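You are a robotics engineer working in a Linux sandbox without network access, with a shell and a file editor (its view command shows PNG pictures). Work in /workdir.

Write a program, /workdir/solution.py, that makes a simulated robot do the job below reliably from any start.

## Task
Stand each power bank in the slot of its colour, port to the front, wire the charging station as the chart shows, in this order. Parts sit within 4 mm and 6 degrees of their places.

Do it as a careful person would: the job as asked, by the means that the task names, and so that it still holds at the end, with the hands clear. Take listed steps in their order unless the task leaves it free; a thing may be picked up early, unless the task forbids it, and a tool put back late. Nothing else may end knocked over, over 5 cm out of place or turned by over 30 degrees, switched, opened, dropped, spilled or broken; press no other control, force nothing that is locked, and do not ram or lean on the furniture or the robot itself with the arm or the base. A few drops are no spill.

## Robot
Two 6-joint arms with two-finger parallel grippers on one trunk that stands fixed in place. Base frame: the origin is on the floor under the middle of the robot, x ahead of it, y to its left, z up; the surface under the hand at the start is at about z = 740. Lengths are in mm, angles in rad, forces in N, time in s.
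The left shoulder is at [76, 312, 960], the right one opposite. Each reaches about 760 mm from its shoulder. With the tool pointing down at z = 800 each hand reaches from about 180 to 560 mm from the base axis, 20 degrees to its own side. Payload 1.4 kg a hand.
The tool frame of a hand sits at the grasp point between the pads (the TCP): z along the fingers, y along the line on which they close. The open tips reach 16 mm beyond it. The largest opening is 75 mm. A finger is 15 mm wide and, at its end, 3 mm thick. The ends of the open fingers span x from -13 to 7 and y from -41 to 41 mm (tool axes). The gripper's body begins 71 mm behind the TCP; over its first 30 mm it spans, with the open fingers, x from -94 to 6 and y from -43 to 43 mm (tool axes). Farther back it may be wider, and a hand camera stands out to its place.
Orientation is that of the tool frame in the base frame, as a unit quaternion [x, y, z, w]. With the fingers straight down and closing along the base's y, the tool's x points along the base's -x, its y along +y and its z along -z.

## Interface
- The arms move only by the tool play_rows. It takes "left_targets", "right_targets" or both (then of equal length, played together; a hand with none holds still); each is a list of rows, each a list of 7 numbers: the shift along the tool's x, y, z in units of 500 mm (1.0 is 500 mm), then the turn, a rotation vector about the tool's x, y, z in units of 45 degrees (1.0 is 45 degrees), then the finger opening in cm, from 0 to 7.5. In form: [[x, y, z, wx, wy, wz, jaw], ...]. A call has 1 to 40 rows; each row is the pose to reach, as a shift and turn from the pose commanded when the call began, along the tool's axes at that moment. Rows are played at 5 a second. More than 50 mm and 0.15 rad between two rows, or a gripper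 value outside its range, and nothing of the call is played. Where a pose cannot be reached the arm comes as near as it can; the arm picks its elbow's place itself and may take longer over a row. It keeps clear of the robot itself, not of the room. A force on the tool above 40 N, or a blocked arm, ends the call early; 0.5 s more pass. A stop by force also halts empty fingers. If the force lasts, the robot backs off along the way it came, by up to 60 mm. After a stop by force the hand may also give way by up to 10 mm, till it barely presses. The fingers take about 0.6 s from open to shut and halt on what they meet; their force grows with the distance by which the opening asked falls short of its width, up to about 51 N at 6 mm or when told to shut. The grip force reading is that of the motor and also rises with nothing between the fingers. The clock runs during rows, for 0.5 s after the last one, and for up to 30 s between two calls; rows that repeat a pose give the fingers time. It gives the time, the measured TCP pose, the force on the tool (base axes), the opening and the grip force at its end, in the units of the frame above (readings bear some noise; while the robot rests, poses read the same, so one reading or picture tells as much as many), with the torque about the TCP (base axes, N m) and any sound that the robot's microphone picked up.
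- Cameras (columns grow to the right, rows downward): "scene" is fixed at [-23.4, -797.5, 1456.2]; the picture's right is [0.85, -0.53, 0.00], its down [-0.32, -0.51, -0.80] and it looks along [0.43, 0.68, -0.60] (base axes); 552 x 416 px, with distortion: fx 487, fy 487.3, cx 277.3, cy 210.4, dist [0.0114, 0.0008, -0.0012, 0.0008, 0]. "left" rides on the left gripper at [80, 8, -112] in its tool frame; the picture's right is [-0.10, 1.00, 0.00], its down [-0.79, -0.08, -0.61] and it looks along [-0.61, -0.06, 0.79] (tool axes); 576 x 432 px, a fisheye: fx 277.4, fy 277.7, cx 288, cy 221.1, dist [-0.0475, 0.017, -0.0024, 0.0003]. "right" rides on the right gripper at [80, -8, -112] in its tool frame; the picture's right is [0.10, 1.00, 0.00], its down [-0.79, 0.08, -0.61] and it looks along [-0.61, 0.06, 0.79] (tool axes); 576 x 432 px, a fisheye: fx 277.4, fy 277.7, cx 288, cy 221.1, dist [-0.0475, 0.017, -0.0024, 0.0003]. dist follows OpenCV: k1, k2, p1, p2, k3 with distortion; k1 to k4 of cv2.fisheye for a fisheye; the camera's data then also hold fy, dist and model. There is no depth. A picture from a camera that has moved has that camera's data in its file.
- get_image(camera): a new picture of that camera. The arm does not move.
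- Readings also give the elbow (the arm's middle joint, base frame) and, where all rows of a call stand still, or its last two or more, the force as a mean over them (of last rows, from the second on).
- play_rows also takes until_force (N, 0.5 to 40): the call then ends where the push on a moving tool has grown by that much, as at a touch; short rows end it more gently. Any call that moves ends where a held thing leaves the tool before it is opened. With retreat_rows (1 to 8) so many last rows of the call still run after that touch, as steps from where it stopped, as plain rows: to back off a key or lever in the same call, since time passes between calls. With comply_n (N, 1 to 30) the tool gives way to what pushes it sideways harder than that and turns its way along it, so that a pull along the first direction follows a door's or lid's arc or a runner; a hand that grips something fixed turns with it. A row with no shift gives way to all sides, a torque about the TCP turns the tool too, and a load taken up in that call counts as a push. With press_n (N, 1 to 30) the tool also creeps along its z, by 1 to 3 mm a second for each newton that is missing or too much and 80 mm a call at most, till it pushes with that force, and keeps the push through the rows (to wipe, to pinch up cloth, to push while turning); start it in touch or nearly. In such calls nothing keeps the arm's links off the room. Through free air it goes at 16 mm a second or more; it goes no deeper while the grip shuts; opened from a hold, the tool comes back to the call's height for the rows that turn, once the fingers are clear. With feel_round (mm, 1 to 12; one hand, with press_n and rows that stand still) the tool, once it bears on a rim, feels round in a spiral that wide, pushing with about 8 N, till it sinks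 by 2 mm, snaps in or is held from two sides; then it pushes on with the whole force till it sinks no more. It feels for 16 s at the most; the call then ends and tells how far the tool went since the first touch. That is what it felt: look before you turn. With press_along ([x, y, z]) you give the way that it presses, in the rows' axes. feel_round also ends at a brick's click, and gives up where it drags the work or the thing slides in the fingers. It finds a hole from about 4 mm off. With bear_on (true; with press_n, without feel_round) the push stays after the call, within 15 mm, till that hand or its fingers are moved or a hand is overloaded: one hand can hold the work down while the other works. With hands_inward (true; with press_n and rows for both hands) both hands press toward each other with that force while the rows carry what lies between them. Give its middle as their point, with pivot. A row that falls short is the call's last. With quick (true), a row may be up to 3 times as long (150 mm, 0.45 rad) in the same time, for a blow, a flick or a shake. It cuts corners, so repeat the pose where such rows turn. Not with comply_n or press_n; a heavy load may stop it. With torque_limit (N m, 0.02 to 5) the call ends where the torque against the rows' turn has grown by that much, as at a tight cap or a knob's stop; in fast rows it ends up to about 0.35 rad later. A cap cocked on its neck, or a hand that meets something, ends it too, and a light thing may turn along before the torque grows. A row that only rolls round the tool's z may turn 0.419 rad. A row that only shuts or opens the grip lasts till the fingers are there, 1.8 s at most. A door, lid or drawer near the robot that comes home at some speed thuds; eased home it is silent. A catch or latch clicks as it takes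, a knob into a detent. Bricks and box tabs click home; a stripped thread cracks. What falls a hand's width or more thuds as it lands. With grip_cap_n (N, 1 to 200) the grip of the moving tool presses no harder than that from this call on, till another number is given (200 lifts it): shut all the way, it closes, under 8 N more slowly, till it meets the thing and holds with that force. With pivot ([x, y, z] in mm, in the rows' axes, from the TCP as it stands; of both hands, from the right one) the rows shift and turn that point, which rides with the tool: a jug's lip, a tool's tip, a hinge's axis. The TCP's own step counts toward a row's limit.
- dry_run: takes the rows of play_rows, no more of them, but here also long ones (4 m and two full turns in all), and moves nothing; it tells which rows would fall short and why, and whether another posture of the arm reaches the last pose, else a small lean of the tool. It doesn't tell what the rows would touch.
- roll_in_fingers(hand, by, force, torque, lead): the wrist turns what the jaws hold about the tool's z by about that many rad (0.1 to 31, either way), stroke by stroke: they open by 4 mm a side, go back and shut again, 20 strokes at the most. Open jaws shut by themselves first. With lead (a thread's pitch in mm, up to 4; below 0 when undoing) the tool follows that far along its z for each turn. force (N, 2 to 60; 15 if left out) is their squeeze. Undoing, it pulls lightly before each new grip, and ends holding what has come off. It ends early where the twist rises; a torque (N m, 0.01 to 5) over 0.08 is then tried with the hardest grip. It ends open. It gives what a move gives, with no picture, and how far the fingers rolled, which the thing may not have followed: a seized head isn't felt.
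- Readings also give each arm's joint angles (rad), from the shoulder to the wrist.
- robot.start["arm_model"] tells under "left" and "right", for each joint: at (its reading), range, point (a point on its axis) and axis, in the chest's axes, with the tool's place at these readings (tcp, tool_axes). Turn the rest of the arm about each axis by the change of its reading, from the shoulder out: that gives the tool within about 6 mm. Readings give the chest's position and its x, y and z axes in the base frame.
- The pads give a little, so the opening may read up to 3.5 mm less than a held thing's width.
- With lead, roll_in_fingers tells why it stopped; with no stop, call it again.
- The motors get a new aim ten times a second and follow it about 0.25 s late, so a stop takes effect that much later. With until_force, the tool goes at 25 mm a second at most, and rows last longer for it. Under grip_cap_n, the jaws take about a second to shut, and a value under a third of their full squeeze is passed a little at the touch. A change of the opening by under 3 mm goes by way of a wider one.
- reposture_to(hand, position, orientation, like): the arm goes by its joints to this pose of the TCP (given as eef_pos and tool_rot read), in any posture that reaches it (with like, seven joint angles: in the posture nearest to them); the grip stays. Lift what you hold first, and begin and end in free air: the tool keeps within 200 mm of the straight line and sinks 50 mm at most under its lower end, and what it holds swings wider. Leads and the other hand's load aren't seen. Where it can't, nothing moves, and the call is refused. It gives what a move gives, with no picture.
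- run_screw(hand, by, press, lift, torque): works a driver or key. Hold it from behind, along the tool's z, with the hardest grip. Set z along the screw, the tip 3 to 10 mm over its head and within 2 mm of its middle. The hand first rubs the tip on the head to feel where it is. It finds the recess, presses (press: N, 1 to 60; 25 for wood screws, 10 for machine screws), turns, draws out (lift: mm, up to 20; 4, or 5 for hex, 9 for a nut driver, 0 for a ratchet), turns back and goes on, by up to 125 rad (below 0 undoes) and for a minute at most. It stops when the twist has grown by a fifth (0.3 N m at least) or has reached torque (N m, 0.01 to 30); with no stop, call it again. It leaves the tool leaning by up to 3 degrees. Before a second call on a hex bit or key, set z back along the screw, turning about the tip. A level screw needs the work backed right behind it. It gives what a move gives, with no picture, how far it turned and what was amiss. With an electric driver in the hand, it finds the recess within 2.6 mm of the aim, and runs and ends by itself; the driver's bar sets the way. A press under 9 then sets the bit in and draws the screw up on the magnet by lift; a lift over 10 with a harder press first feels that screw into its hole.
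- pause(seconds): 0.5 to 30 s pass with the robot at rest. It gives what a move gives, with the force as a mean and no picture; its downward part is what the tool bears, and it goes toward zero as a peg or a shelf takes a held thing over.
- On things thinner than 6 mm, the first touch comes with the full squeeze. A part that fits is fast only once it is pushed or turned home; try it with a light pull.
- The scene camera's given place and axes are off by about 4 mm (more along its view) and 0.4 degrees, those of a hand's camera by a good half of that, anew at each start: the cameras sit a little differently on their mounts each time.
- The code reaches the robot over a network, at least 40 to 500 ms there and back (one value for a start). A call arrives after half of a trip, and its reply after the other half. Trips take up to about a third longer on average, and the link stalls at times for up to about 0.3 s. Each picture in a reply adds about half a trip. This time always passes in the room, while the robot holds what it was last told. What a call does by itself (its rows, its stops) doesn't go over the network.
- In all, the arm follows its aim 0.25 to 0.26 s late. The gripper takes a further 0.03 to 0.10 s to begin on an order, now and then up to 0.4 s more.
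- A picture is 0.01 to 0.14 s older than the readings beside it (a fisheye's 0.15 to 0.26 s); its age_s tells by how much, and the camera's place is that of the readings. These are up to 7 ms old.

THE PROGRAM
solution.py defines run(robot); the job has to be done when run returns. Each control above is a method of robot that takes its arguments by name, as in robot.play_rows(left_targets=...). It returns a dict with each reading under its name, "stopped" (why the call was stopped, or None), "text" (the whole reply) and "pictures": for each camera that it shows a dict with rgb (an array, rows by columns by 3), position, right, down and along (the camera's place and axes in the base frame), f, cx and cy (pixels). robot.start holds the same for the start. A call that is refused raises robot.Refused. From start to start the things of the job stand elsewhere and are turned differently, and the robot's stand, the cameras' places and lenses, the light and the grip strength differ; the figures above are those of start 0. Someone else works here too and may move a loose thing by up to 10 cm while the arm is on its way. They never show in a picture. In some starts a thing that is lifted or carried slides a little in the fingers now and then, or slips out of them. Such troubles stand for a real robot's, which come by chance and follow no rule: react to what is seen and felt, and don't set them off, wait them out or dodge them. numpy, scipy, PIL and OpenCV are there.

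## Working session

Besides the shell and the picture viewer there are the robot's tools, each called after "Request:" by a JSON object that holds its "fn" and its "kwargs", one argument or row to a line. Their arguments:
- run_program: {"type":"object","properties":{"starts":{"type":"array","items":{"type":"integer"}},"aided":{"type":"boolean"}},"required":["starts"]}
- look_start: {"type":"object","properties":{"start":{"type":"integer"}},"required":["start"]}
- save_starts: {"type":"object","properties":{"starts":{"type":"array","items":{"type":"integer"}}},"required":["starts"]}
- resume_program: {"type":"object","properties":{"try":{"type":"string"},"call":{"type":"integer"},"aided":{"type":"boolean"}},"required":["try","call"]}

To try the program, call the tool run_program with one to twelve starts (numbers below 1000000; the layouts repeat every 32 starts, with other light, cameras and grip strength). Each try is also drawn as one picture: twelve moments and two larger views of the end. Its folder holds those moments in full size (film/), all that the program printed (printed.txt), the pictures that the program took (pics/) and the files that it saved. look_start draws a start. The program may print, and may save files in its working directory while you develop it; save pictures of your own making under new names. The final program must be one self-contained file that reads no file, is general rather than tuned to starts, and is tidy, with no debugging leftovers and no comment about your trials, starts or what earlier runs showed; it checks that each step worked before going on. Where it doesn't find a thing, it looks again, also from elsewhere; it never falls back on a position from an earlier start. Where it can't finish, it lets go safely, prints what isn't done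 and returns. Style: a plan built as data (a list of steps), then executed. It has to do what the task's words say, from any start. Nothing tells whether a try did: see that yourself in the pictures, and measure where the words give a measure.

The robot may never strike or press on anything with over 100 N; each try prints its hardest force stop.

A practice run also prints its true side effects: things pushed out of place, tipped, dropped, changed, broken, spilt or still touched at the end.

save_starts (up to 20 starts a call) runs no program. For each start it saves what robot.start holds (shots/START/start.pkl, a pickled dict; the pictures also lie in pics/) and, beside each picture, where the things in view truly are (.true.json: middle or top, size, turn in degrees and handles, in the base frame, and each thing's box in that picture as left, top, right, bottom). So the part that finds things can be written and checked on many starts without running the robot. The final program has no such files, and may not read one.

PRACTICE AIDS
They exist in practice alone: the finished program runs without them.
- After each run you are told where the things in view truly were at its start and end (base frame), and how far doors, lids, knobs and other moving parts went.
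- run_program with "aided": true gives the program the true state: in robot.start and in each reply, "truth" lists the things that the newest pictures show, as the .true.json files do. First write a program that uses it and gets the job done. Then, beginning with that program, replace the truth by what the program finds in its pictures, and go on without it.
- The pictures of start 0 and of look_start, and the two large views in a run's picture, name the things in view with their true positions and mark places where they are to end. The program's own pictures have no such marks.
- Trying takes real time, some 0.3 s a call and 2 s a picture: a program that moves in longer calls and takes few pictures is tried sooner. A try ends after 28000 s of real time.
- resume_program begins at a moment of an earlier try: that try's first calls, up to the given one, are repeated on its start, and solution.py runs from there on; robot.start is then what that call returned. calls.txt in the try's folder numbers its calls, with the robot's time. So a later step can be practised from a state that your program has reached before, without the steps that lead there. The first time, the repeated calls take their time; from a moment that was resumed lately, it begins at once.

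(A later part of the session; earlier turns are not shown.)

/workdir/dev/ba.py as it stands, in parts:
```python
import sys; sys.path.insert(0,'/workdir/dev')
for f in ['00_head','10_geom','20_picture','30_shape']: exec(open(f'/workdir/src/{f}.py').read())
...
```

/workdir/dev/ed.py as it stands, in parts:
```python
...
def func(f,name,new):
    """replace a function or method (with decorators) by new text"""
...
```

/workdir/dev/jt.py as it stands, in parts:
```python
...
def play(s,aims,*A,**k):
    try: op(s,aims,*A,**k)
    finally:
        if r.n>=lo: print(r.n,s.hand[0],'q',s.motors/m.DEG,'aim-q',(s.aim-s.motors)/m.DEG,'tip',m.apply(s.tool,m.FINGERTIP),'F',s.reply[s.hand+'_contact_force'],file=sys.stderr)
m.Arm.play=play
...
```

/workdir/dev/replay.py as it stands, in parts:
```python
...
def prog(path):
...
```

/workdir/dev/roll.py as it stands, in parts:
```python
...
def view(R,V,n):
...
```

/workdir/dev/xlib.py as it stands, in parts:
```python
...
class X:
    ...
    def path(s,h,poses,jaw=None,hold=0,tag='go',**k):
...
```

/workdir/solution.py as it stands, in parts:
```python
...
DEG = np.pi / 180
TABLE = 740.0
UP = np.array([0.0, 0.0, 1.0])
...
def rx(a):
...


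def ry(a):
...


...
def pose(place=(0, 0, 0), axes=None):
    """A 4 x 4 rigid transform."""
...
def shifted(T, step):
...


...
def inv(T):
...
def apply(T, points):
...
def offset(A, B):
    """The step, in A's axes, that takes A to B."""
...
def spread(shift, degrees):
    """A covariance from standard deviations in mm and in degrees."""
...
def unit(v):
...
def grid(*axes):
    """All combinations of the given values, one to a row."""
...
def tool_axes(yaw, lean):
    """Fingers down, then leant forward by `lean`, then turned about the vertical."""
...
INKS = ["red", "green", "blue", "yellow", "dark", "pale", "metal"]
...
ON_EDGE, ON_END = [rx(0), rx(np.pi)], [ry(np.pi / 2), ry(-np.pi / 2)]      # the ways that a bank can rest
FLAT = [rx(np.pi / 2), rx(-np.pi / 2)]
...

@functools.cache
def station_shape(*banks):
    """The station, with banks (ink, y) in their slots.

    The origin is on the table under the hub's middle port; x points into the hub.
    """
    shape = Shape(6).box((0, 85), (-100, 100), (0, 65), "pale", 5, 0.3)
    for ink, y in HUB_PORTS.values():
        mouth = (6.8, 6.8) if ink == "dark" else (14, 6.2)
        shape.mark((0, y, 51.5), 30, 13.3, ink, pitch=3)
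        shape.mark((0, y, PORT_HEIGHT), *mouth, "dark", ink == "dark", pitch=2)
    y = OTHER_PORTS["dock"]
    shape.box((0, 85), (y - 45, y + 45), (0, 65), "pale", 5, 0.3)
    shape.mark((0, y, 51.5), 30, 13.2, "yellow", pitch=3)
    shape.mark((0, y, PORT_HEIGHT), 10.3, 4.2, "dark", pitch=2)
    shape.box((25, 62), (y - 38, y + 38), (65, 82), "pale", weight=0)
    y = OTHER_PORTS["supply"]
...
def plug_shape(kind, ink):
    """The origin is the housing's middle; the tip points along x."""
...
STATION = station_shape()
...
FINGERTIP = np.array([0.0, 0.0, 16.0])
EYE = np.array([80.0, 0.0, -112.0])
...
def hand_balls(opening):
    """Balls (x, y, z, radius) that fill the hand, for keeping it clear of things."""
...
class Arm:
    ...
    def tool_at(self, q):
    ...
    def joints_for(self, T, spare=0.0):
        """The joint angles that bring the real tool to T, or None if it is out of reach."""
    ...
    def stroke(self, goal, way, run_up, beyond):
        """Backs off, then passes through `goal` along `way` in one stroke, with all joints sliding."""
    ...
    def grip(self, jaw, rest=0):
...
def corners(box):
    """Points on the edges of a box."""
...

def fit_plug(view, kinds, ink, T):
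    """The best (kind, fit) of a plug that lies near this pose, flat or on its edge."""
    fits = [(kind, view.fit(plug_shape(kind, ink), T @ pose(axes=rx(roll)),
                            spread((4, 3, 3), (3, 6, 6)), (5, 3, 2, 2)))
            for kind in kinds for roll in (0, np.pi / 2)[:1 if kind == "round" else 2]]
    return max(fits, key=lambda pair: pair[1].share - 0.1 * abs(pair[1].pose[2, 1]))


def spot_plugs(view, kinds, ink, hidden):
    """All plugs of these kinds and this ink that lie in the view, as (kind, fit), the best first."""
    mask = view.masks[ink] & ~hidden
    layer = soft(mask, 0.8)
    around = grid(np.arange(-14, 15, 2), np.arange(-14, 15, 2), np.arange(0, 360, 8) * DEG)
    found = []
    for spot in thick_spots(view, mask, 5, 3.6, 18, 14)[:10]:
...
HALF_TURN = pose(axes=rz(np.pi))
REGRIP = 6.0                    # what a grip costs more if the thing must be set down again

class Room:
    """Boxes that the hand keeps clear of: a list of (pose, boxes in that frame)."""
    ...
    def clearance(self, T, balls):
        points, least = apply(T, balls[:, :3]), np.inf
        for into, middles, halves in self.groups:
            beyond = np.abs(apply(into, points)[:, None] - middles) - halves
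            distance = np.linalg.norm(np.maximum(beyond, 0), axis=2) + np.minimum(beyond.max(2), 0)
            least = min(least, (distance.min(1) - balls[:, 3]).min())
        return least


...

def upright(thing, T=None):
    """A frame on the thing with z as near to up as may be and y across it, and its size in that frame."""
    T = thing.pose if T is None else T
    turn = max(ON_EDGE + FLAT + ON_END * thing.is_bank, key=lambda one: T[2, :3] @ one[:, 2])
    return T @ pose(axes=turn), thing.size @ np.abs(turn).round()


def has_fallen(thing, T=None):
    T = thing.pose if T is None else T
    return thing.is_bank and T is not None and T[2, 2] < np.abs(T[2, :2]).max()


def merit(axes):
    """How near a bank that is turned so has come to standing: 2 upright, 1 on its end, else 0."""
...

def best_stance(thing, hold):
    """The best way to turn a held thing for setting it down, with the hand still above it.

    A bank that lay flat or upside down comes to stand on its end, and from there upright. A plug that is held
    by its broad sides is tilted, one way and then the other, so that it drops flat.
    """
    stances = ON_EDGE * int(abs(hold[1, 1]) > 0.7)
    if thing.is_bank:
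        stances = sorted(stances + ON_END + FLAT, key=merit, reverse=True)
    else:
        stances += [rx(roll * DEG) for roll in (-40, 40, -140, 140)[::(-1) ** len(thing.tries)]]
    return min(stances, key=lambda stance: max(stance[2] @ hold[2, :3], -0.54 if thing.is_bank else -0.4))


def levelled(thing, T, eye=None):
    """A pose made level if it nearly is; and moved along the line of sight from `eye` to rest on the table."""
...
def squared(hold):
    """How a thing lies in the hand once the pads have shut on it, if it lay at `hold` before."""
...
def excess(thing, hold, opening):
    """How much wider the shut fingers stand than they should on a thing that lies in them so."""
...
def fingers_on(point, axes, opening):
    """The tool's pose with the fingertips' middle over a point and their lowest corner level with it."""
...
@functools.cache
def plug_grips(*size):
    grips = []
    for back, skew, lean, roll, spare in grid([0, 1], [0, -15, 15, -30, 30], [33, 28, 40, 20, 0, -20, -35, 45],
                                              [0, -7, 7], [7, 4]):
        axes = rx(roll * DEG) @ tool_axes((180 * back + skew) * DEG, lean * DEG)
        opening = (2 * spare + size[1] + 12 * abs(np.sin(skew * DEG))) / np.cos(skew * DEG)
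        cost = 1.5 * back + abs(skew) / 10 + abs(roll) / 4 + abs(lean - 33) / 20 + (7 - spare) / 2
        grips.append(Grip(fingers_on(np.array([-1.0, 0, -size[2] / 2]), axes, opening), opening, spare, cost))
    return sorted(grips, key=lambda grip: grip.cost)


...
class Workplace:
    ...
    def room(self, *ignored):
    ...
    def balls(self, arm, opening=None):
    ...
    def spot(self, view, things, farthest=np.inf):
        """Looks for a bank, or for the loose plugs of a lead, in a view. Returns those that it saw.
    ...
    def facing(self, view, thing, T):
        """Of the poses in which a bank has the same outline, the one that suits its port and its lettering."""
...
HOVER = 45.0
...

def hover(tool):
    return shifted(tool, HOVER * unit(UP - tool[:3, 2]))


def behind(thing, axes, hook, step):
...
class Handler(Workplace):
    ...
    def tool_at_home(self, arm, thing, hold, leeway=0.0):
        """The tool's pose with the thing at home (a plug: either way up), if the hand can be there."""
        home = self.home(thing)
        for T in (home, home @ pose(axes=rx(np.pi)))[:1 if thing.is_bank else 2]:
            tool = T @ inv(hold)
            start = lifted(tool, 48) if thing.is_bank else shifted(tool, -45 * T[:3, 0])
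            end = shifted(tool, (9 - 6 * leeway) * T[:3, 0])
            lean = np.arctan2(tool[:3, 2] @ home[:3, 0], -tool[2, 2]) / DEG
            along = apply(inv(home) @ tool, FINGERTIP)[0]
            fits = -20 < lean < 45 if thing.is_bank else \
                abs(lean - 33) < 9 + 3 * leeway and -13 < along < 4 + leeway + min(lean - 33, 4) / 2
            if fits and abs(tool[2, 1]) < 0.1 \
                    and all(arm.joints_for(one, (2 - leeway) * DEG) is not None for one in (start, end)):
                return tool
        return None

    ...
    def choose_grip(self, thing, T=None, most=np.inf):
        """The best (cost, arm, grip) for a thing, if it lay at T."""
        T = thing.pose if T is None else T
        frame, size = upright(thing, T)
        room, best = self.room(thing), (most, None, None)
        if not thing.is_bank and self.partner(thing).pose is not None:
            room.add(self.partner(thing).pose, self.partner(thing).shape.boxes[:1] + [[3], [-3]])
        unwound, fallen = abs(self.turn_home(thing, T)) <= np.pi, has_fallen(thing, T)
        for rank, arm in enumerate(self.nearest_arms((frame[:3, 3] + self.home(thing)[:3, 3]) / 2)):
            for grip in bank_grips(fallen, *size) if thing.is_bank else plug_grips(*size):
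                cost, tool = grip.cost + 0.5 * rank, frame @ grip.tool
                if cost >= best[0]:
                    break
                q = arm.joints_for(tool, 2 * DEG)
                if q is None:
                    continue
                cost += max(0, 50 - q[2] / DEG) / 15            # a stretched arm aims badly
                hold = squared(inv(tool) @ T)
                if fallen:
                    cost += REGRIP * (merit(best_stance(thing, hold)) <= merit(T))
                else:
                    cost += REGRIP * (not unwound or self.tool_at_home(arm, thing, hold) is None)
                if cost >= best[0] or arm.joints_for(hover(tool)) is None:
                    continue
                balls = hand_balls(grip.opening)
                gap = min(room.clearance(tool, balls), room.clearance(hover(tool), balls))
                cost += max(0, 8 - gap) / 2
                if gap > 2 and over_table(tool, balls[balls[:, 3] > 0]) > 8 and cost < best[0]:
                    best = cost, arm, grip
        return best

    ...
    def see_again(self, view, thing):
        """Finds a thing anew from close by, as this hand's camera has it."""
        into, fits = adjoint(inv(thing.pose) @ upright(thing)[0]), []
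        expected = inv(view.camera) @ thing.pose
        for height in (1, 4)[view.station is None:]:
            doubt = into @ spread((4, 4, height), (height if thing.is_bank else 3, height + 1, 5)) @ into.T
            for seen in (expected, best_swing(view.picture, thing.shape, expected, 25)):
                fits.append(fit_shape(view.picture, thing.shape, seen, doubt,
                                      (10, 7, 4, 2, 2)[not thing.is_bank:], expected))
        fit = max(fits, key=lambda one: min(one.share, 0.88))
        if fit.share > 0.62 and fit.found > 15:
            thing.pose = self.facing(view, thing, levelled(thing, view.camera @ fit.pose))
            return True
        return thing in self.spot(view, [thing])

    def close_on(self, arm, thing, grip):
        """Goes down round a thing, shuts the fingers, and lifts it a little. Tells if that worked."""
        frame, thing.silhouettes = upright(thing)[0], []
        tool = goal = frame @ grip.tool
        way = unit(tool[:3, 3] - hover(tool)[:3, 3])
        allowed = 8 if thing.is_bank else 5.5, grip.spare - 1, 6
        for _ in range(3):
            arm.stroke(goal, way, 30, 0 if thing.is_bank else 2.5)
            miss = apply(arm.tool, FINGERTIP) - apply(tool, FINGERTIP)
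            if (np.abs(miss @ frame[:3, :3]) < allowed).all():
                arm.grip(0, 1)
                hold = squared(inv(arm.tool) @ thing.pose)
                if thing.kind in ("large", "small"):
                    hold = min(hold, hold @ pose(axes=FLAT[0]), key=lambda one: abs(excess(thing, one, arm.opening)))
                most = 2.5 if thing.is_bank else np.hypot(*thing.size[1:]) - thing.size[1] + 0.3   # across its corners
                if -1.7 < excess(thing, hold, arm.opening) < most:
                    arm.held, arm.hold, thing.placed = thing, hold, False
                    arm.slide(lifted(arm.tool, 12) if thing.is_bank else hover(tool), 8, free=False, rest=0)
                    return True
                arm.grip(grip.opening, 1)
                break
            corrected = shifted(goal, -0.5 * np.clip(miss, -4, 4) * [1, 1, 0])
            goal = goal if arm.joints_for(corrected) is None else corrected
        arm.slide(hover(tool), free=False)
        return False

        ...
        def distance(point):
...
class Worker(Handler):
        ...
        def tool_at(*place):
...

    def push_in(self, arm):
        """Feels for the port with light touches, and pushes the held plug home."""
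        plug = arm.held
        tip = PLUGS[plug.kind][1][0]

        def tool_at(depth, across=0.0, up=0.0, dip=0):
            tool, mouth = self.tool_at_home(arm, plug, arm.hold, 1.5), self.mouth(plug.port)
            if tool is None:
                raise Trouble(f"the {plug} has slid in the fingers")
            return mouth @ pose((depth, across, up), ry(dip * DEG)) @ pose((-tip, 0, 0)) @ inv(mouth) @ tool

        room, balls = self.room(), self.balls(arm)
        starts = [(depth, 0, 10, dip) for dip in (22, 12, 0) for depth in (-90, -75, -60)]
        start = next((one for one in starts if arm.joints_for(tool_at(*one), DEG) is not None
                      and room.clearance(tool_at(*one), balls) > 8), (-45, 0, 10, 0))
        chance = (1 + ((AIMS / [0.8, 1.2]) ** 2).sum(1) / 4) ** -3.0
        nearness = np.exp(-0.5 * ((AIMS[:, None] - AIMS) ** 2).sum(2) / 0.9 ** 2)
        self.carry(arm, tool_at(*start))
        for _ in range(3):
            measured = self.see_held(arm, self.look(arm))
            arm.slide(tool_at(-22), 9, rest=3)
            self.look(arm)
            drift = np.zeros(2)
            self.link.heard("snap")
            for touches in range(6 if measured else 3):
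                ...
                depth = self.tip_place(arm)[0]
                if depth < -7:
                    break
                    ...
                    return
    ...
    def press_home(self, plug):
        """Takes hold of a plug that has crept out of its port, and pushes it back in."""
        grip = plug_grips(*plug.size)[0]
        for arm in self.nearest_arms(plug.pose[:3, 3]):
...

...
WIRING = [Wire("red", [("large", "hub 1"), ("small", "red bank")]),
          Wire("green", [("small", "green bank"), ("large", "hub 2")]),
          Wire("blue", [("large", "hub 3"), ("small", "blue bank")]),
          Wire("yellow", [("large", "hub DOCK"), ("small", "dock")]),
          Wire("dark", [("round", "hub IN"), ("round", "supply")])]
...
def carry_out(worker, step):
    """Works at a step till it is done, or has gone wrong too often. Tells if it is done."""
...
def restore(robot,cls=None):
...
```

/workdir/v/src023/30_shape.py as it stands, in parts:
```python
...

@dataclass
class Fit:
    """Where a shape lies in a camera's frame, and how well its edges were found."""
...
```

View /workdir/v/a.png

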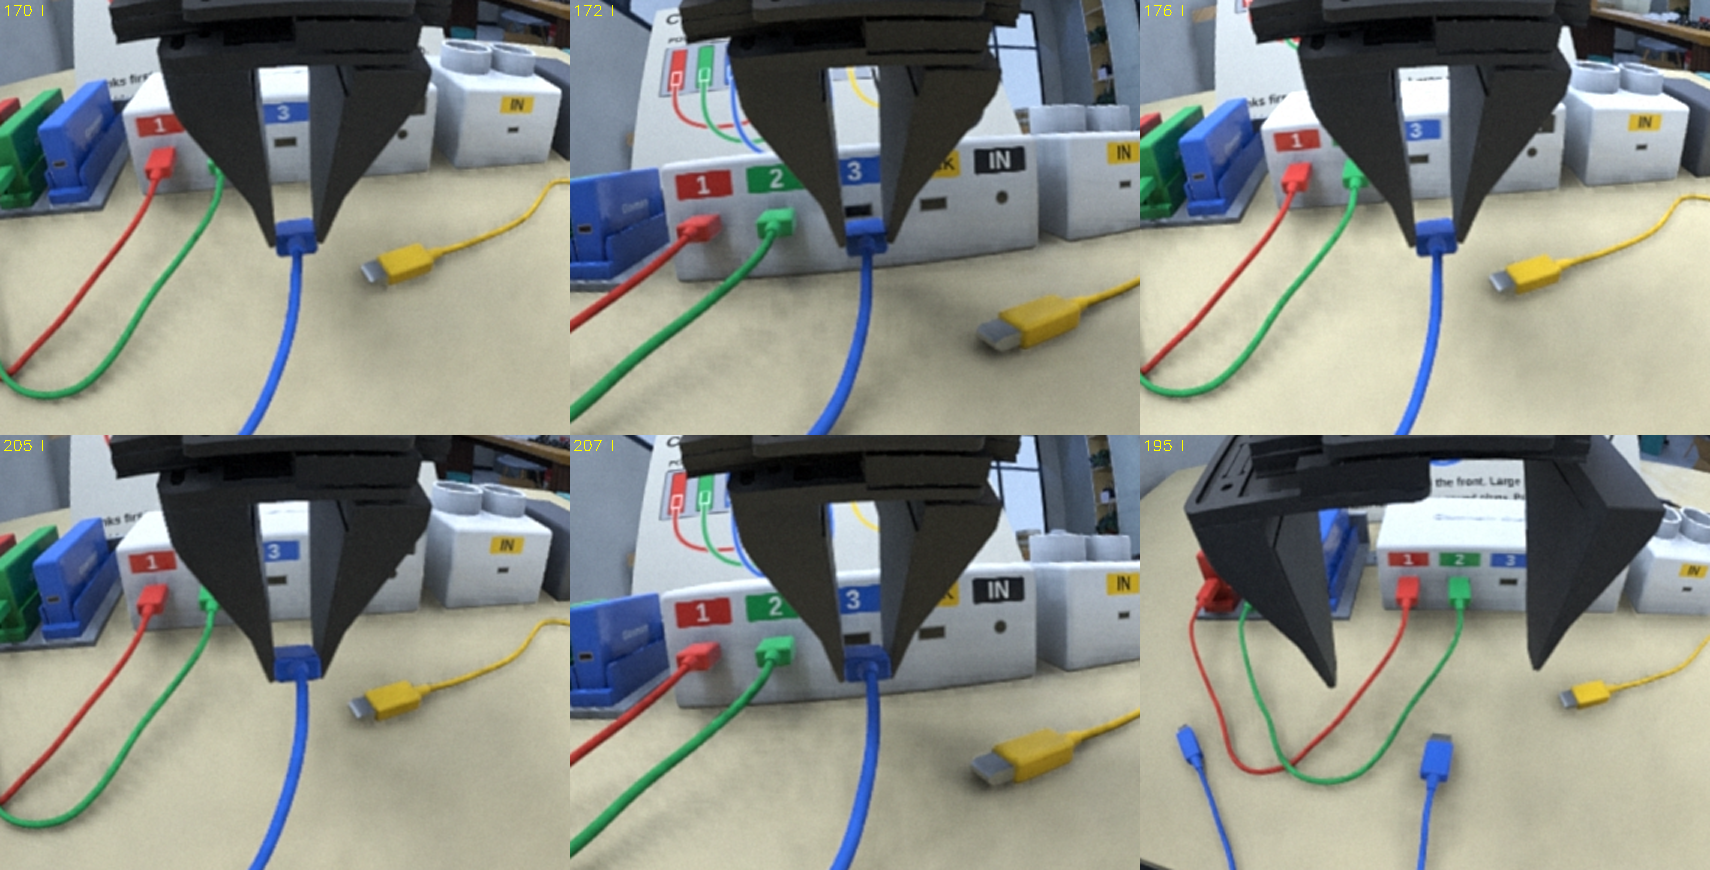

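```bash
cd /workdir && sed -i "s/s.reply\[s.hand+'_contact_force'\]/s.reading('contact_force')/" dev/jt.py && cat > /tmp/e1.py <<'EOF'
import sys; sys.path.insert(0,'/workdir/dev'); from ed import *
func('60','fit_plug','''
def fit_plug(view, kinds, ink, T):
    """The best (kind, fit) of a plug that lies near this pose: flat, on its edge, or held aslant by its cable."""
    def fits(*rolls):
        return [(kind, view.fit(plug_shape(kind, ink), T @ pose(axes=rx(roll * DEG)),
                                spread((4, 3, 3), (15 if roll % 90 else 3, 6, 6)), (5, 3, 2, 2)))
                for kind in kinds for roll in rolls if kind != "round" or not roll]

    def worth(pair):
        return pair[1].share - 0.1 * min(1, 2 * abs(pair[1].pose[2, 1]))

    best = max(fits(0, 90), key=worth)
    return max([best] + fits(45, -45), key=worth) if 0.55 < best[1].share < 0.9 else best
''')
func('70','upright','''
def upright(thing, T=None):
    """A frame on the thing with z as near to up as may be and y across it, and its size in that frame."""
    T = thing.pose if T is None else T
    turn = max(ON_EDGE + FLAT + ON_END * thing.is_bank,
               key=lambda one: T[2, :3] @ one[:, 2] * (1 if thing.is_bank else 1 + 0.6 * abs(one[2, 2])))
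    return T @ pose(axes=turn), thing.size @ np.abs(turn).round()


def slant(frame):
    """By how many degrees a frame is rolled about its x, in steps of ten."""
    return round(np.arctan2(frame[2, 1], frame[2, 2]) / DEG, -1)
''')
func('70','plug_grips','''
@functools.cache
def plug_grips(rolled, *size):
    """The grips on a plug that lies rolled by so many degrees; the hand rolls with it."""
    grips, lying = [], rx(rolled * DEG)
    for back, skew, lean, roll, spare in grid([0, 1], [0, -15, 15, -30, 30], [33, 28, 40, 20, 0, -20, -35, 45],
                                              [0, -7, 7], [7, 4]):
        axes = rx((np.clip(rolled, -40, 40) + roll) * DEG) @ tool_axes((180 * back + skew) * DEG, lean * DEG)
        opening = (2 * spare + size[1] + 12 * abs(np.sin(skew * DEG))) / np.cos(skew * DEG)
        tool = fingers_on(np.array([-1.0, 0, -np.abs(lying[2]) @ size / 2]), axes, opening)
        tool = shifted(tool, [0, -apply(tool, FINGERTIP)[2] * axes[2, 1] / axes[1, 1], 0])
        cost = 1.5 * back + abs(skew) / 10 + abs(roll) / 4 + abs(lean - 33) / 20 \\
            + abs(spare - (4 if abs(rolled) > 20 else 7)) / 2
        grips.append(Grip(pose(axes=lying.T) @ tool, opening, spare, cost))
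    return sorted(grips, key=lambda grip: grip.cost)
''')
func('70','best_stance','''
def best_stance(thing, hold):
    """The best way to turn a held thing for setting it down, with the hand still above it.

    A bank that lay flat or upside down comes to stand on its end, and from there upright. A plug that is held
    by its broad sides is stood on its nose and tilted, one way and then the other: the arch of its cable then
    falls over and lays it flat.
    """
    stances = ON_EDGE * int(abs(hold[1, 1]) > 0.7)
    if thing.is_bank:
        stances = sorted(stances + ON_END + FLAT, key=merit, reverse=True)
    else:
        stances += [rx((-1) ** len(thing.tries) * 50 * DEG) @ ry(NOSE * DEG) @ edge for edge in FLAT]
    return min(stances, key=lambda stance: max(stance[2] @ hold[2, :3], -0.54 if thing.is_bank else -0.4))
''')
sub('70','REGRIP = 6.0 ','NOSE = 55\nREGRIP = 6.0 ')
func('85','hover','''
def hover(tool):
    return shifted(tool, HOVER * unit(unit(UP - tool[2, 1] * tool[:3, 1]) - tool[:3, 2]))
''')
sub('85','abs(lean - 33) < 9 + 3 * leeway and -13 < along','24 - 3 * leeway < lean < 42 + 5.5 * leeway and -13 < along')
sub('85','else plug_grips(*size):','else plug_grips(slant(frame), *size):')
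sub('90','plug_grips(*plug.size)[0]','plug_grips(0, *plug.size)[0]')
sub('85','''                gap = min(room.clearance(tool, balls), room.clearance(hover(tool), balls))
''','''                gap = min(room.clearance(tool, np.r_[balls, hand_balls(size[1])]), room.clearance(hover(tool), balls))
''')
sub('85','''        if fit.share > 0.62 and fit.found > 15:
            thing.pose = self.facing(view, thing, levelled(thing, view.camera @ fit.pose))
            return True
        return thing in self.spot(view, [thing])
''','''        if fit.share < 0.62 or fit.found < 15:
            return thing in self.spot(view, [thing])
        fit.pose = view.camera @ fit.pose
        if not thing.is_bank and fit.share < 0.9:
            rolled = fit_plug(view, [thing.kind], thing.ink, fit.pose)[1]
            fit = rolled if rolled.share > fit.share + 0.08 else fit
        thing.pose = self.facing(view, thing, levelled(thing, fit.pose))
        return True
''')
sub('85','''                hold = squared(inv(arm.tool) @ thing.pose)
                if thing.kind in ("large", "small"):
                    hold = min(hold, hold @ pose(axes=FLAT[0]), key=lambda one: abs(excess(thing, one, arm.opening)))
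                most = 2.5 if thing.is_bank else np.hypot(*thing.size[1:]) - thing.size[1] + 0.3   # across its corners
                if -1.7 < excess(thing, hold, arm.opening) < most:
''','''                hold = gripped(thing, inv(arm.tool) @ thing.pose, arm.opening)
                if -1.7 < excess(thing, hold, arm.opening) < 2.5:
''')
sub('85','arm.stroke(goal, way, 30, 0 if thing.is_bank else 2.5)','arm.stroke(goal, way, 30, 0 if thing.is_bank else 2.5 + abs(slant(frame)) / 15)')
sub('70','''@dataclass
class Grip:''','''def gripped(thing, hold, opening):
    """How a thing that lay at `hold` is held at this opening: a flat plug may also be held by two corners."""
    holds = [squared(hold)]
    if thing.kind in ("large", "small"):
        broad = min(holds[0], holds[0] @ pose(axes=FLAT[0]), key=lambda one: abs(one[1, 2]))
        holds = [broad @ pose(axes=rx(roll * DEG)) for roll in (0, 35, -35, 90, -90)]
    return min(holds, key=lambda one: abs(excess(thing, one, opening)) + np.linalg.norm(offset(one, hold)[3:]) / 4)


@dataclass
class Grip:''')
sub('90','''        room, balls = self.room(), self.balls(arm)
        starts = [(depth, 0, 10, dip) for dip in (22, 12, 0) for depth in (-90, -75, -60)]
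        start = next((one for one in starts if arm.joints_for(tool_at(*one), DEG) is not None
                      and room.clearance(tool_at(*one), balls) > 8), (-45, 0, 10, 0))
''','''        starts = [(depth, across, 10, dip) for dip in (22, 12, 0) for across in (0, -30, 30)
                  for depth in (-90, -75, -60)]
        start = next((one for one in starts if self.shows_well(arm, tool_at(*one))), (-45, 0, 10, 0))
''')
sub('90','''    def push_in(self, arm):''','''    def shows_well(self, arm, tool):
        """Tells if the hand can be at this pose, with nothing of the held plug's colour behind that plug."""
        plug = arm.held
        alike = Room([(self.station, STATION.boxes[STATION.box_inks == INKS.index(plug.ink)])]
                     + [(bank.pose, bank.shape.boxes) for bank in self.banks.values() if bank.ink == plug.ink])
        nose = apply(tool @ arm.hold, (plug.size[0] / 2, 0, 0))
        ray = nose + np.outer(np.arange(0, 200, 6), unit(nose - apply(tool, EYE)))
        return arm.joints_for(tool, DEG) is not None and self.room().clearance(tool, self.balls(arm)) > 8 \\
            and alike.clearance(np.eye(4), np.c_[ray, 0 * ray[:, 0]][ray[:, 2] > TABLE]) > 8

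    def push_in(self, arm):''')
sub('90','if depth < -7:','if depth < -11:')
sub('70','''            least = min(least, (distance.min(1) - balls[:, 3]).min())''','''            least = min(least, (distance.min(1, initial=np.inf) - balls[:, 3]).min())''')
EOF
python3 /tmp/e1.py && cat > dev/x23.py <<'EOF'
def _run(robot):
    w=restore(robot); w.active=w.arms['left']
    carry_out(w,WIRING[1])
EOF
grep -n "def mark" -A14 src/30_shape.py | head -3; python3 dev/snap.py 23_19 241 && ./build.sh dev dev/x23.py && sed -n 1,3p build.sh; grep -n "^ *24[0-3] " runs/023_start19/calls.txt | cut -c1-150; python3 - <<'EOF'
import sys; sys.path.insert(0,'/workdir/dev')
from replay import *
m=prog('/workdir/solution.py')
for r in (0,30,-40,50):
    g=m.plug_grips(r,26.,13.,9.)[0]; T=m.pose(axes=m.rx(r*m.DEG))@g.tool
    print(r,g.opening,g.cost,m.apply(g.tool,m.FINGERTIP),m.apply(T,m.FINGERTIP),T[2,1])
print([(i,(m.STATION.box_inks==k).sum()) for k,i in enumerate(m.INKS)])
EOF
```

```text
37:    def mark(self, centre, width, height, ink, disc=False, weight=1.0, pitch=None):
38-        """A flat mark on the face of the latest box that looks along -x."""
39-        if disc:
#!/bin/bash
# build.sh            -> final solution.py
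# build.sh dev [x.py] -> with recorder (and an experiment that replaces run)
240:240 629.5 s play_rows
241:241 633.5 s play_rows
242:242 634.0 s get_image
243:243 637.8 s play_rows
0 27.0 0.0 [-1.    0.   -1.23] [-1.    0.   -1.23] 0.0
30 21.0 0.0 [-1.   -0.    2.81] [-1.   -1.4   2.43] 0.49999999999999994
-40 21.0 0.0 [-1.   -0.    4.64] [-1.    2.98  3.56] -0.6427876096865391
50 21.0 0.0 [-1.    0.75  4.25] [-1.   -2.78  3.31] 0.6427876096865393
[('red', np.int64(3)), ('green', np.int64(3)), ('blue', np.int64(3)), ('yellow', np.int64(0)), ('dark', np.int64(4)), ('pale', np.int64(3)), ('metal', np.int64(0))]
```

Request:
{"fn": "resume_program", "kwargs": {
  "try": "023_start19",
  "call": 241,
  "aided": true
}}

```text
start 19: the program ran to its end; ended at 3632 s after 1108 calls; force stops 1, the hardest at 40 N; side effects: none; picture: runs/024_start19/film.png
truly, at the start (base frame, mm): power bank middle [539.0, 337.0, 768.0], turned -84.0 degrees; power bank middle [569.0, 462.0, 768.0], turned 15.0 degrees; power bank middle [550.0, 279.0, 768.0], turned -87.0 degrees; red lead middle [357.0, 352.0, 742.0]; large plug middle [375.0, 254.0, 744.0], turned -158.0 degrees; small plug middle [411.0, 270.0, 744.0], turned -158.0 degrees; green lead middle [441.0, -474.0, 743.0]; large plug middle [392.0, -388.0, 745.0], turned 43.0 degrees; small plug middle [361.0, -416.0, 744.0], turned 38.0 degrees; blue lead middle [654.0, 339.0, 742.0]; large plug middle [662.0, 240.0, 744.0], turned -163.0 degrees; small plug middle [700.0, 253.0, 744.0], turned -163.0 degrees; yellow lead middle [450.0, -408.0, 742.0]; large plug middle [494.0, -320.0, 744.0], turned -13.0 degrees; small plug middle [455.0, -309.0, 744.0], turned -15.0 degrees; black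 lead middle [698.0, -496.0, 742.0]
truly, at the end (base frame, mm): power bank middle [561.0, 208.0, 774.0], turned -89.0 degrees; power bank middle [559.0, 161.0, 774.0], turned -90.0 degrees; power bank middle [559.0, 113.0, 774.0], turned -90.0 degrees; red lead middle [446.0, 152.0, 759.0]; large plug middle [497.0, 36.0, 772.0], turned -90.0 degrees; small plug middle [496.0, 207.0, 774.0], turned -89.0 degrees; green lead middle [513.0, 24.0, 814.0]; large plug middle [497.0, -2.0, 772.0], turned 91.0 degrees; small plug middle [557.0, 68.0, 811.0], turned -1.0 degrees; blue lead middle [654.0, 339.0, 742.0]; large plug middle [662.0, 240.0, 744.0], turned -163.0 degrees; small plug middle [700.0, 253.0, 744.0], turned -163.0 degrees; yellow lead middle [449.0, -407.0, 742.0]; large plug middle [493.0, -318.0, 744.0], turned -15.0 degrees; small plug middle [455.0, -309.0, 744.0], turned -15.0 degrees; black lead middle [698.0, -496.0, 742.0]
Trouble: the station wasn't found.
Trouble: the blue bank doesn't stand right.
Trouble: the red bank doesn't stand right.
Trouble: the red bank doesn't go into its slot.
Trouble: the red bank doesn't stand right.
Trouble: the red bank doesn't stand right.
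Trouble: the red bank doesn't stand right.
Trouble: the green bank wasn't found.
Trouble: the green bank wasn't found.
Trouble: no good grip on the green small plug.
Trouble: the green small plug has slid in the fingers.
Trouble: stopped in row 1 (left hand): the force on the tool passed its limit at 40 N (the readings are from after the stop); the commanded pose is now the measured one.
Trouble: no good grip on the green small plug.
Trouble: stopped in row 7 (right hand): the arm was blocked; the commanded pose is now the measured one.
Trouble: stopped in row 7 (right hand): the arm was blocked (hand on something outside); the commanded pose is now the measured one.
Trouble: no way to get at the green small plug.
Trouble: the green small plug wasn't found.
Not done: the green small plug is not in its place.
Not done: the blue large plug is not in its place.
Not done: the blue small plug is not in its place.
Not done: the yellow large plug is not in its place.
Not done: the yellow small plug is not in its place.
Not done: the black round plug is not in its place.
Not done: the black round plug is not in its place.
Not done: the plugs weren't all seen to be fully home.
```

```bash
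cd /workdir; d=$(ls -d runs/024*); cut -c1-175 $d/log.txt | grep -v " lose "| head -120
```

```text
  15   671 TROUBLE in survey : the station wasn't found
  15   671 recover
  31   710 station [484.9 -55.4 739.7] h-2.8 p-0.0 r0.0 chart [214.8  35.3   0.3] h-8.1 p-0.0 r0.0
  31   710    red bank None  
  31   710    green bank None  
  31   710    blue bank None  
  31   710    red large plug [-5.  55.6  4.8] h-9.4 p0.0 r-0.0 364 
  31   710    red small plug None  
  31   710    green large plug [ 1.5 57.6  4.8] h1.3 p-0.0 r0.0 369 
  31   710    green small plug [-132.7  259.4    6.8] h49.5 p-0.0 r90.0 474 
  31   710    blue large plug [154.2 279.7   4.8] h-71.0 p0.0 r-0.0 395 
  31   710    blue small plug [193.2 291.    4.8] h-70.4 p0.0 r-0.0 423 
  31   710    yellow large plug [ -16.  -277.9    4.8] h74.4 p-0.0 r-0.0 306 
  31   710    yellow small plug [ -54.  -267.7    4.8] h74.5 p-0.0 r-0.0 295 
  31   710    black round plug None  
  31   710    black round plug None  
  31   710 === stand blue bank
  33   719 look [-119.   59.] left st True
  35   724 look [151.  -3.] left st False
  38   735 look [-118. -120.] right st True
  41   744 look [-117.  240.] left st True
  44   752 look [-117. -299.] right st True
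  47   761 look [233. 251.] left st False
  47   761 found blue bank [ 51.9 152.3  28. ] h-0.0 p0.0 r0.0 187 turn 0 | true power [559.0, 113.0, 774.0] h0 tilt0 z[746.0, 802.0]
  49   765 look [ 52. 152.] left st True
  49   765 look_for_port True [ 58.7 152.   28. ] h0.6 p0.0 r0.0 | true power [559.0, 113.0, 774.0] h0 tilt0 z[746.0, 802.0]
  51   770 see_again True [ 55.7 152.7  32.5] h179.8 p-5.8 r-0.7 fit 0.99/18 st True | true power [559.0, 113.0, 774.0] h0 tilt0 z[746.0, 802.0]
  53   775 see_again True [ 54.  153.3  38.4] h178.5 p-10.2 r-0.2 fit 0.66/53 st True | true power [559.0, 113.0, 774.0] h0 tilt0 z[746.0, 802.0]
  53   775 close_on left blue bank [545.4  93.1 786.2] yaw-4 lean-20 roll0 open 46 cost 0.8
  54   779   stroke miss [-0.6 -0.2 -0.7] F [-0.5, -0.1, 2.3]
  55   780   shut 22.0
  56   782 holding 22.0 hold [-3.2  0.  -5.9] h-180.0 p-30.0 r-0.0
  56   782 rest blue bank [-148.   30.   28.] h30.0 p-0.0 r-0.0 [336.3 -19.7 774.8] yaw-153 lean-30 roll0
  59   795 see_held True fit 0.59/26 change [ 0.8  0.1 -0.   0.   1.8  0.3] open 21.6 st False
  60   798 release blue bank [-153.    27.9   40.7] h30.5 p1.0 r0.7
  65   810 look [-153.   28.] left st True
  65   810 found blue bank [-146.    35.3   27.9] h30.5 p0.0 r0.0 239 turn -31 | true power [364.0, -5.0, 768.0] h-149 tilt0 z[740.0, 796.0]
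  67   814 see_again True [-146.1   35.5   28. ] h30.6 p0.0 r0.0 fit 0.92/73 st True | true power [364.0, -5.0, 768.0] h-149 tilt0 z[740.0, 796.0]
  67   814 close_on left blue bank [338.5 -14.7 776. ] yaw28 lean-15 roll0 open 46 cost 0.0
  68   818   stroke miss [-1.2  0.9 -1. ] F [-0.3, -0.3, 1.7]
  69   820   shut 21.6
  70   821 holding 21.6 hold [-1.2  0.  -6.6] h0.0 p15.1 r0.0
  72   826 see_held True fit 0.73/35 change [ 0.4  0.2  0.1 -0.1  0.1 -0.2] open 21.6 st True
  75   834   stroke miss [ -1.2  -1.1 -11.4] F [-0.5, -0.3, 0.3]
  77   839 release blue bank [ 50.4 152.2  37.4] h-0.2 p-4.4 r0.1
  82   848 see_port blue bank False [0.02 0.   2.  ] st True | true power [559.0, 113.0, 774.0] h-180 tilt0 z[746.0, 802.0]
  84   852 see_port blue bank False [0.02 0.   2.  ] st True | true power [559.0, 113.0, 774.0] h-180 tilt0 z[746.0, 802.0]
  86   856 see_port blue bank False [0.02 0.   2.  ] st True | true power [559.0, 113.0, 774.0] h-180 tilt0 z[746.0, 802.0]
  86   856 TROUBLE in stand : the blue bank doesn't stand right
  86   856 recover
  86   856 === stand blue bank
  88   861 look [ 50. 152.] left st True
  88   861 found blue bank [ 49.7 152.2  33.7] h-0.2 p0.0 r0.0 229 turn 0 | true power [559.0, 113.0, 774.0] h-180 tilt0 z[746.0, 802.0]
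  90   865 look [ 50. 152.] left st True
  90   865 look_for_port True [ 55.4 152.3  34.2] h179.7 p-8.4 r0.1 | true power [559.0, 113.0, 774.0] h-180 tilt0 z[746.0, 802.0]
  92   870 see_again True [ 52.2 153.3  36.9] h178.9 p-7.5 r-1.1 fit 0.75/60 st True | true power [559.0, 113.0, 774.0] h-180 tilt0 z[746.0, 802.0]
  92   870 close_on left blue bank [543.5  92.7 785.2] yaw-4 lean-23 roll1 open 46 cost 0.8
  93   874   stroke miss [-1.6  0.4 -1.5] F [-0.1, -0.5, 1.5]
  94   876   shut 21.6
  95   877 holding 21.6 hold [-1.6  0.  -5.7] h180.0 p-29.6 r-0.0
  95   877 rest blue bank [-126.  -14.   28.] h30.0 p-0.0 r-0.0 [357.4 -64.5 774.3] yaw-153 lean-30 roll0
  98   890 see_held True fit 0.78/34 change [ 0.8  0.1 -0.1  0.   3.3  0.3] open 21.6 st False
  99   893 release blue bank [-126.8  -16.6   36.6] h30.0 p0.4 r-0.6
 104   905 look [-127.  -17.] left st True
 104   905 found blue bank [-121.7  -11.    27.4] h30.2 p0.0 r0.0 233 turn -30 | true power [387.0, -51.0, 768.0] h30 tilt0 z[740.0, 796.0]
 106   910 see_again True [-122.6  -10.7   27.9] h30.3 p0.0 r0.0 fit 0.93/74 st True | true power [387.0, -51.0, 768.0] h30 tilt0 z[740.0, 796.0]
 106   910 close_on left blue bank [359.8 -62.3 776.4] yaw27 lean-15 roll0 open 46 cost 0.0
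 107   914   stroke miss [-2.5  1.5 -2.5] F [0.3, 0.7, 2.4]
 108   916   shut 21.6
 109   917 holding 21.6 hold [ 0.6  0.  -3.9] h0.0 p14.7 r0.0
 111   922 see_held True fit 0.77/35 change [ 0.4  0.3 -0.1 -0.1  0.2 -0.2] open 21.6 st True
 114   930   stroke miss [ -1.9  -1.1 -12.7] F [0.9, 0.6, 0.4]
 116   935 release blue bank [ 49.3 152.2  38.1] h-0.1 p-4.4 r0.3
 121   944 see_port blue bank True [ 0.87  0.67 -1.57] st True | true power [559.0, 113.0, 774.0] h0 tilt0 z[746.0, 802.0]
 121   944 === stand red bank
 123   949 look [-120.   60.] left st True
 125   955 look [150.  -0.] left st False
 128   966 look [-120. -120.] right st True
 131   974 look [-120.  240.] left st True
 134   982 look [-120. -300.] right st True
 137   992 look [230. 250.] left st False
 140  1002 look [ 150. -330.] right st False
 143  1011 look [ 50. 420.] left st True
 145  1016 look [-120.  420.] left st True
 147  1021 look [230. 420.] left st False
 150  1031 look [  50. -480.] right st True
 152  1036 look [-121. -481.] right st True
 154  1041 look [ 229. -482.] right st False
 156  1049 look [-120.   59.] right st True
 159  1060 look [ 84. 254.] left st False
 159  1060 found red bank [ 84.4 253.9  26.5] h0.9 p-0.0 r-0.0 423 turn -1 | true power [561.0, 208.0, 774.0] h1 tilt0 z[746.0, 802.0]
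 161  1066 look [ 84. 254.] left st True
 161  1066 look_for_port False [ 84.4 253.9  26.5] h0.9 p-0.0 r-0.0 | true power [561.0, 208.0, 774.0] h1 tilt0 z[746.0, 802.0]
 163  1071 see_again True [ 52.8 248.9  36.7] h0.5 p5.8 r-0.9 fit 0.77/12 st False | true power [561.0, 208.0, 774.0] h1 tilt0 z[746.0, 802.0]
 165  1075 see_again True [ 51.2 249.   36.1] h0.2 p0.0 r0.0 fit 0.86/69 st False | true power [561.0, 208.0, 774.0] h1 tilt0 z[746.0, 802.0]
 165  1075 close_on left red bank [546.4 189.1 785.5] yaw-3 lean-15 roll0 open 46 cost 0.0
 166  1080   stroke miss [-0.6 -0.3 -0.3] F [-0.3, -0.8, 1.9]
 167  1081   shut 21.6
 168  1083 holding 21.6 hold [-0.9  0.  -6.5] h-0.0 p14.9 r-0.0
 170  1086 see_held False fit 0.52/25 change [0. 0. 0. 0. 0. 0.] open 21.6 st True
 173  1094   stroke miss [ -1.2  -1.8 -11.2] F [-0.6, 0.8, 3.6]
 179  1108 release red bank [ 49.9 248.   38.4] h-0.3 p-3.0 r0.3
 184  1117 see_port red bank False [  0.03   5.86 -11.36] st True | true power [559.0, 208.0, 774.0] h0 tilt0 z[746.0, 802.0]
 186  1121 see_port red bank False [ 0.06 -5.   -7.35] st True | true power [559.0, 208.0, 774.0] h0 tilt0 z[746.0, 802.0]
 188  1125 see_port red bank False [  0.04   1.51 -12.44] st True | true power [559.0, 208.0, 774.0] h0 tilt0 z[746.0, 802.0]
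 188  1125 TROUBLE in stand : the red bank doesn't stand right
 188  1125 recover
 188  1125 === stand red bank
 190  1132 look [ 50. 248.] left st True
 190  1132 found red bank [ 48.3 247.5  36.8] h0.7 p0.0 r-0.0 226 turn -1 | true power [559.0, 208.0, 774.0] h0 tilt0 z[746.0, 802.0]
 192  1138 look [ 48. 247.] left st True
 194  1141 look [ 48. 248.] left st True
 194  1141 look_for_port True [ 48.7 248.3  35.4] h180.0 p-0.0 r-0.0 | true power [559.0, 208.0, 774.0] h0 tilt0 z[746.0, 802.0]
 196  1147 see_again True [ 50.3 249.8  33.6] h-179.5 p-0.0 r-0.0 fit 0.79/64 st True | true power [559.0, 208.0, 774.0] h0 tilt0 z[746.0, 802.0]
 196  1147 close_on left red bank [545.6 189.8 783. ] yaw-2 lean-15 roll0 open 46 cost 0.0
 197  1151   stroke miss [-0.9  0.8 -0.1] F [-0.3, -0.2, 1.7]
 198  1152   shut 21.6
 199  1154 holding 21.6 hold [ 0.1  0.  -6.2] h-180.0 p-14.9 r0.0
 199  1154 rest red bank [-82. 294.  28.] h75.0 p-0.0 r-0.0 [416.2 242.3 775.6] yaw-108 lean-15 roll0
 201  1161 see_held True fit 0.79/36 change [-2.4  0.  -0.3  0.   0.8 -0.2] open 21.6 st True
```

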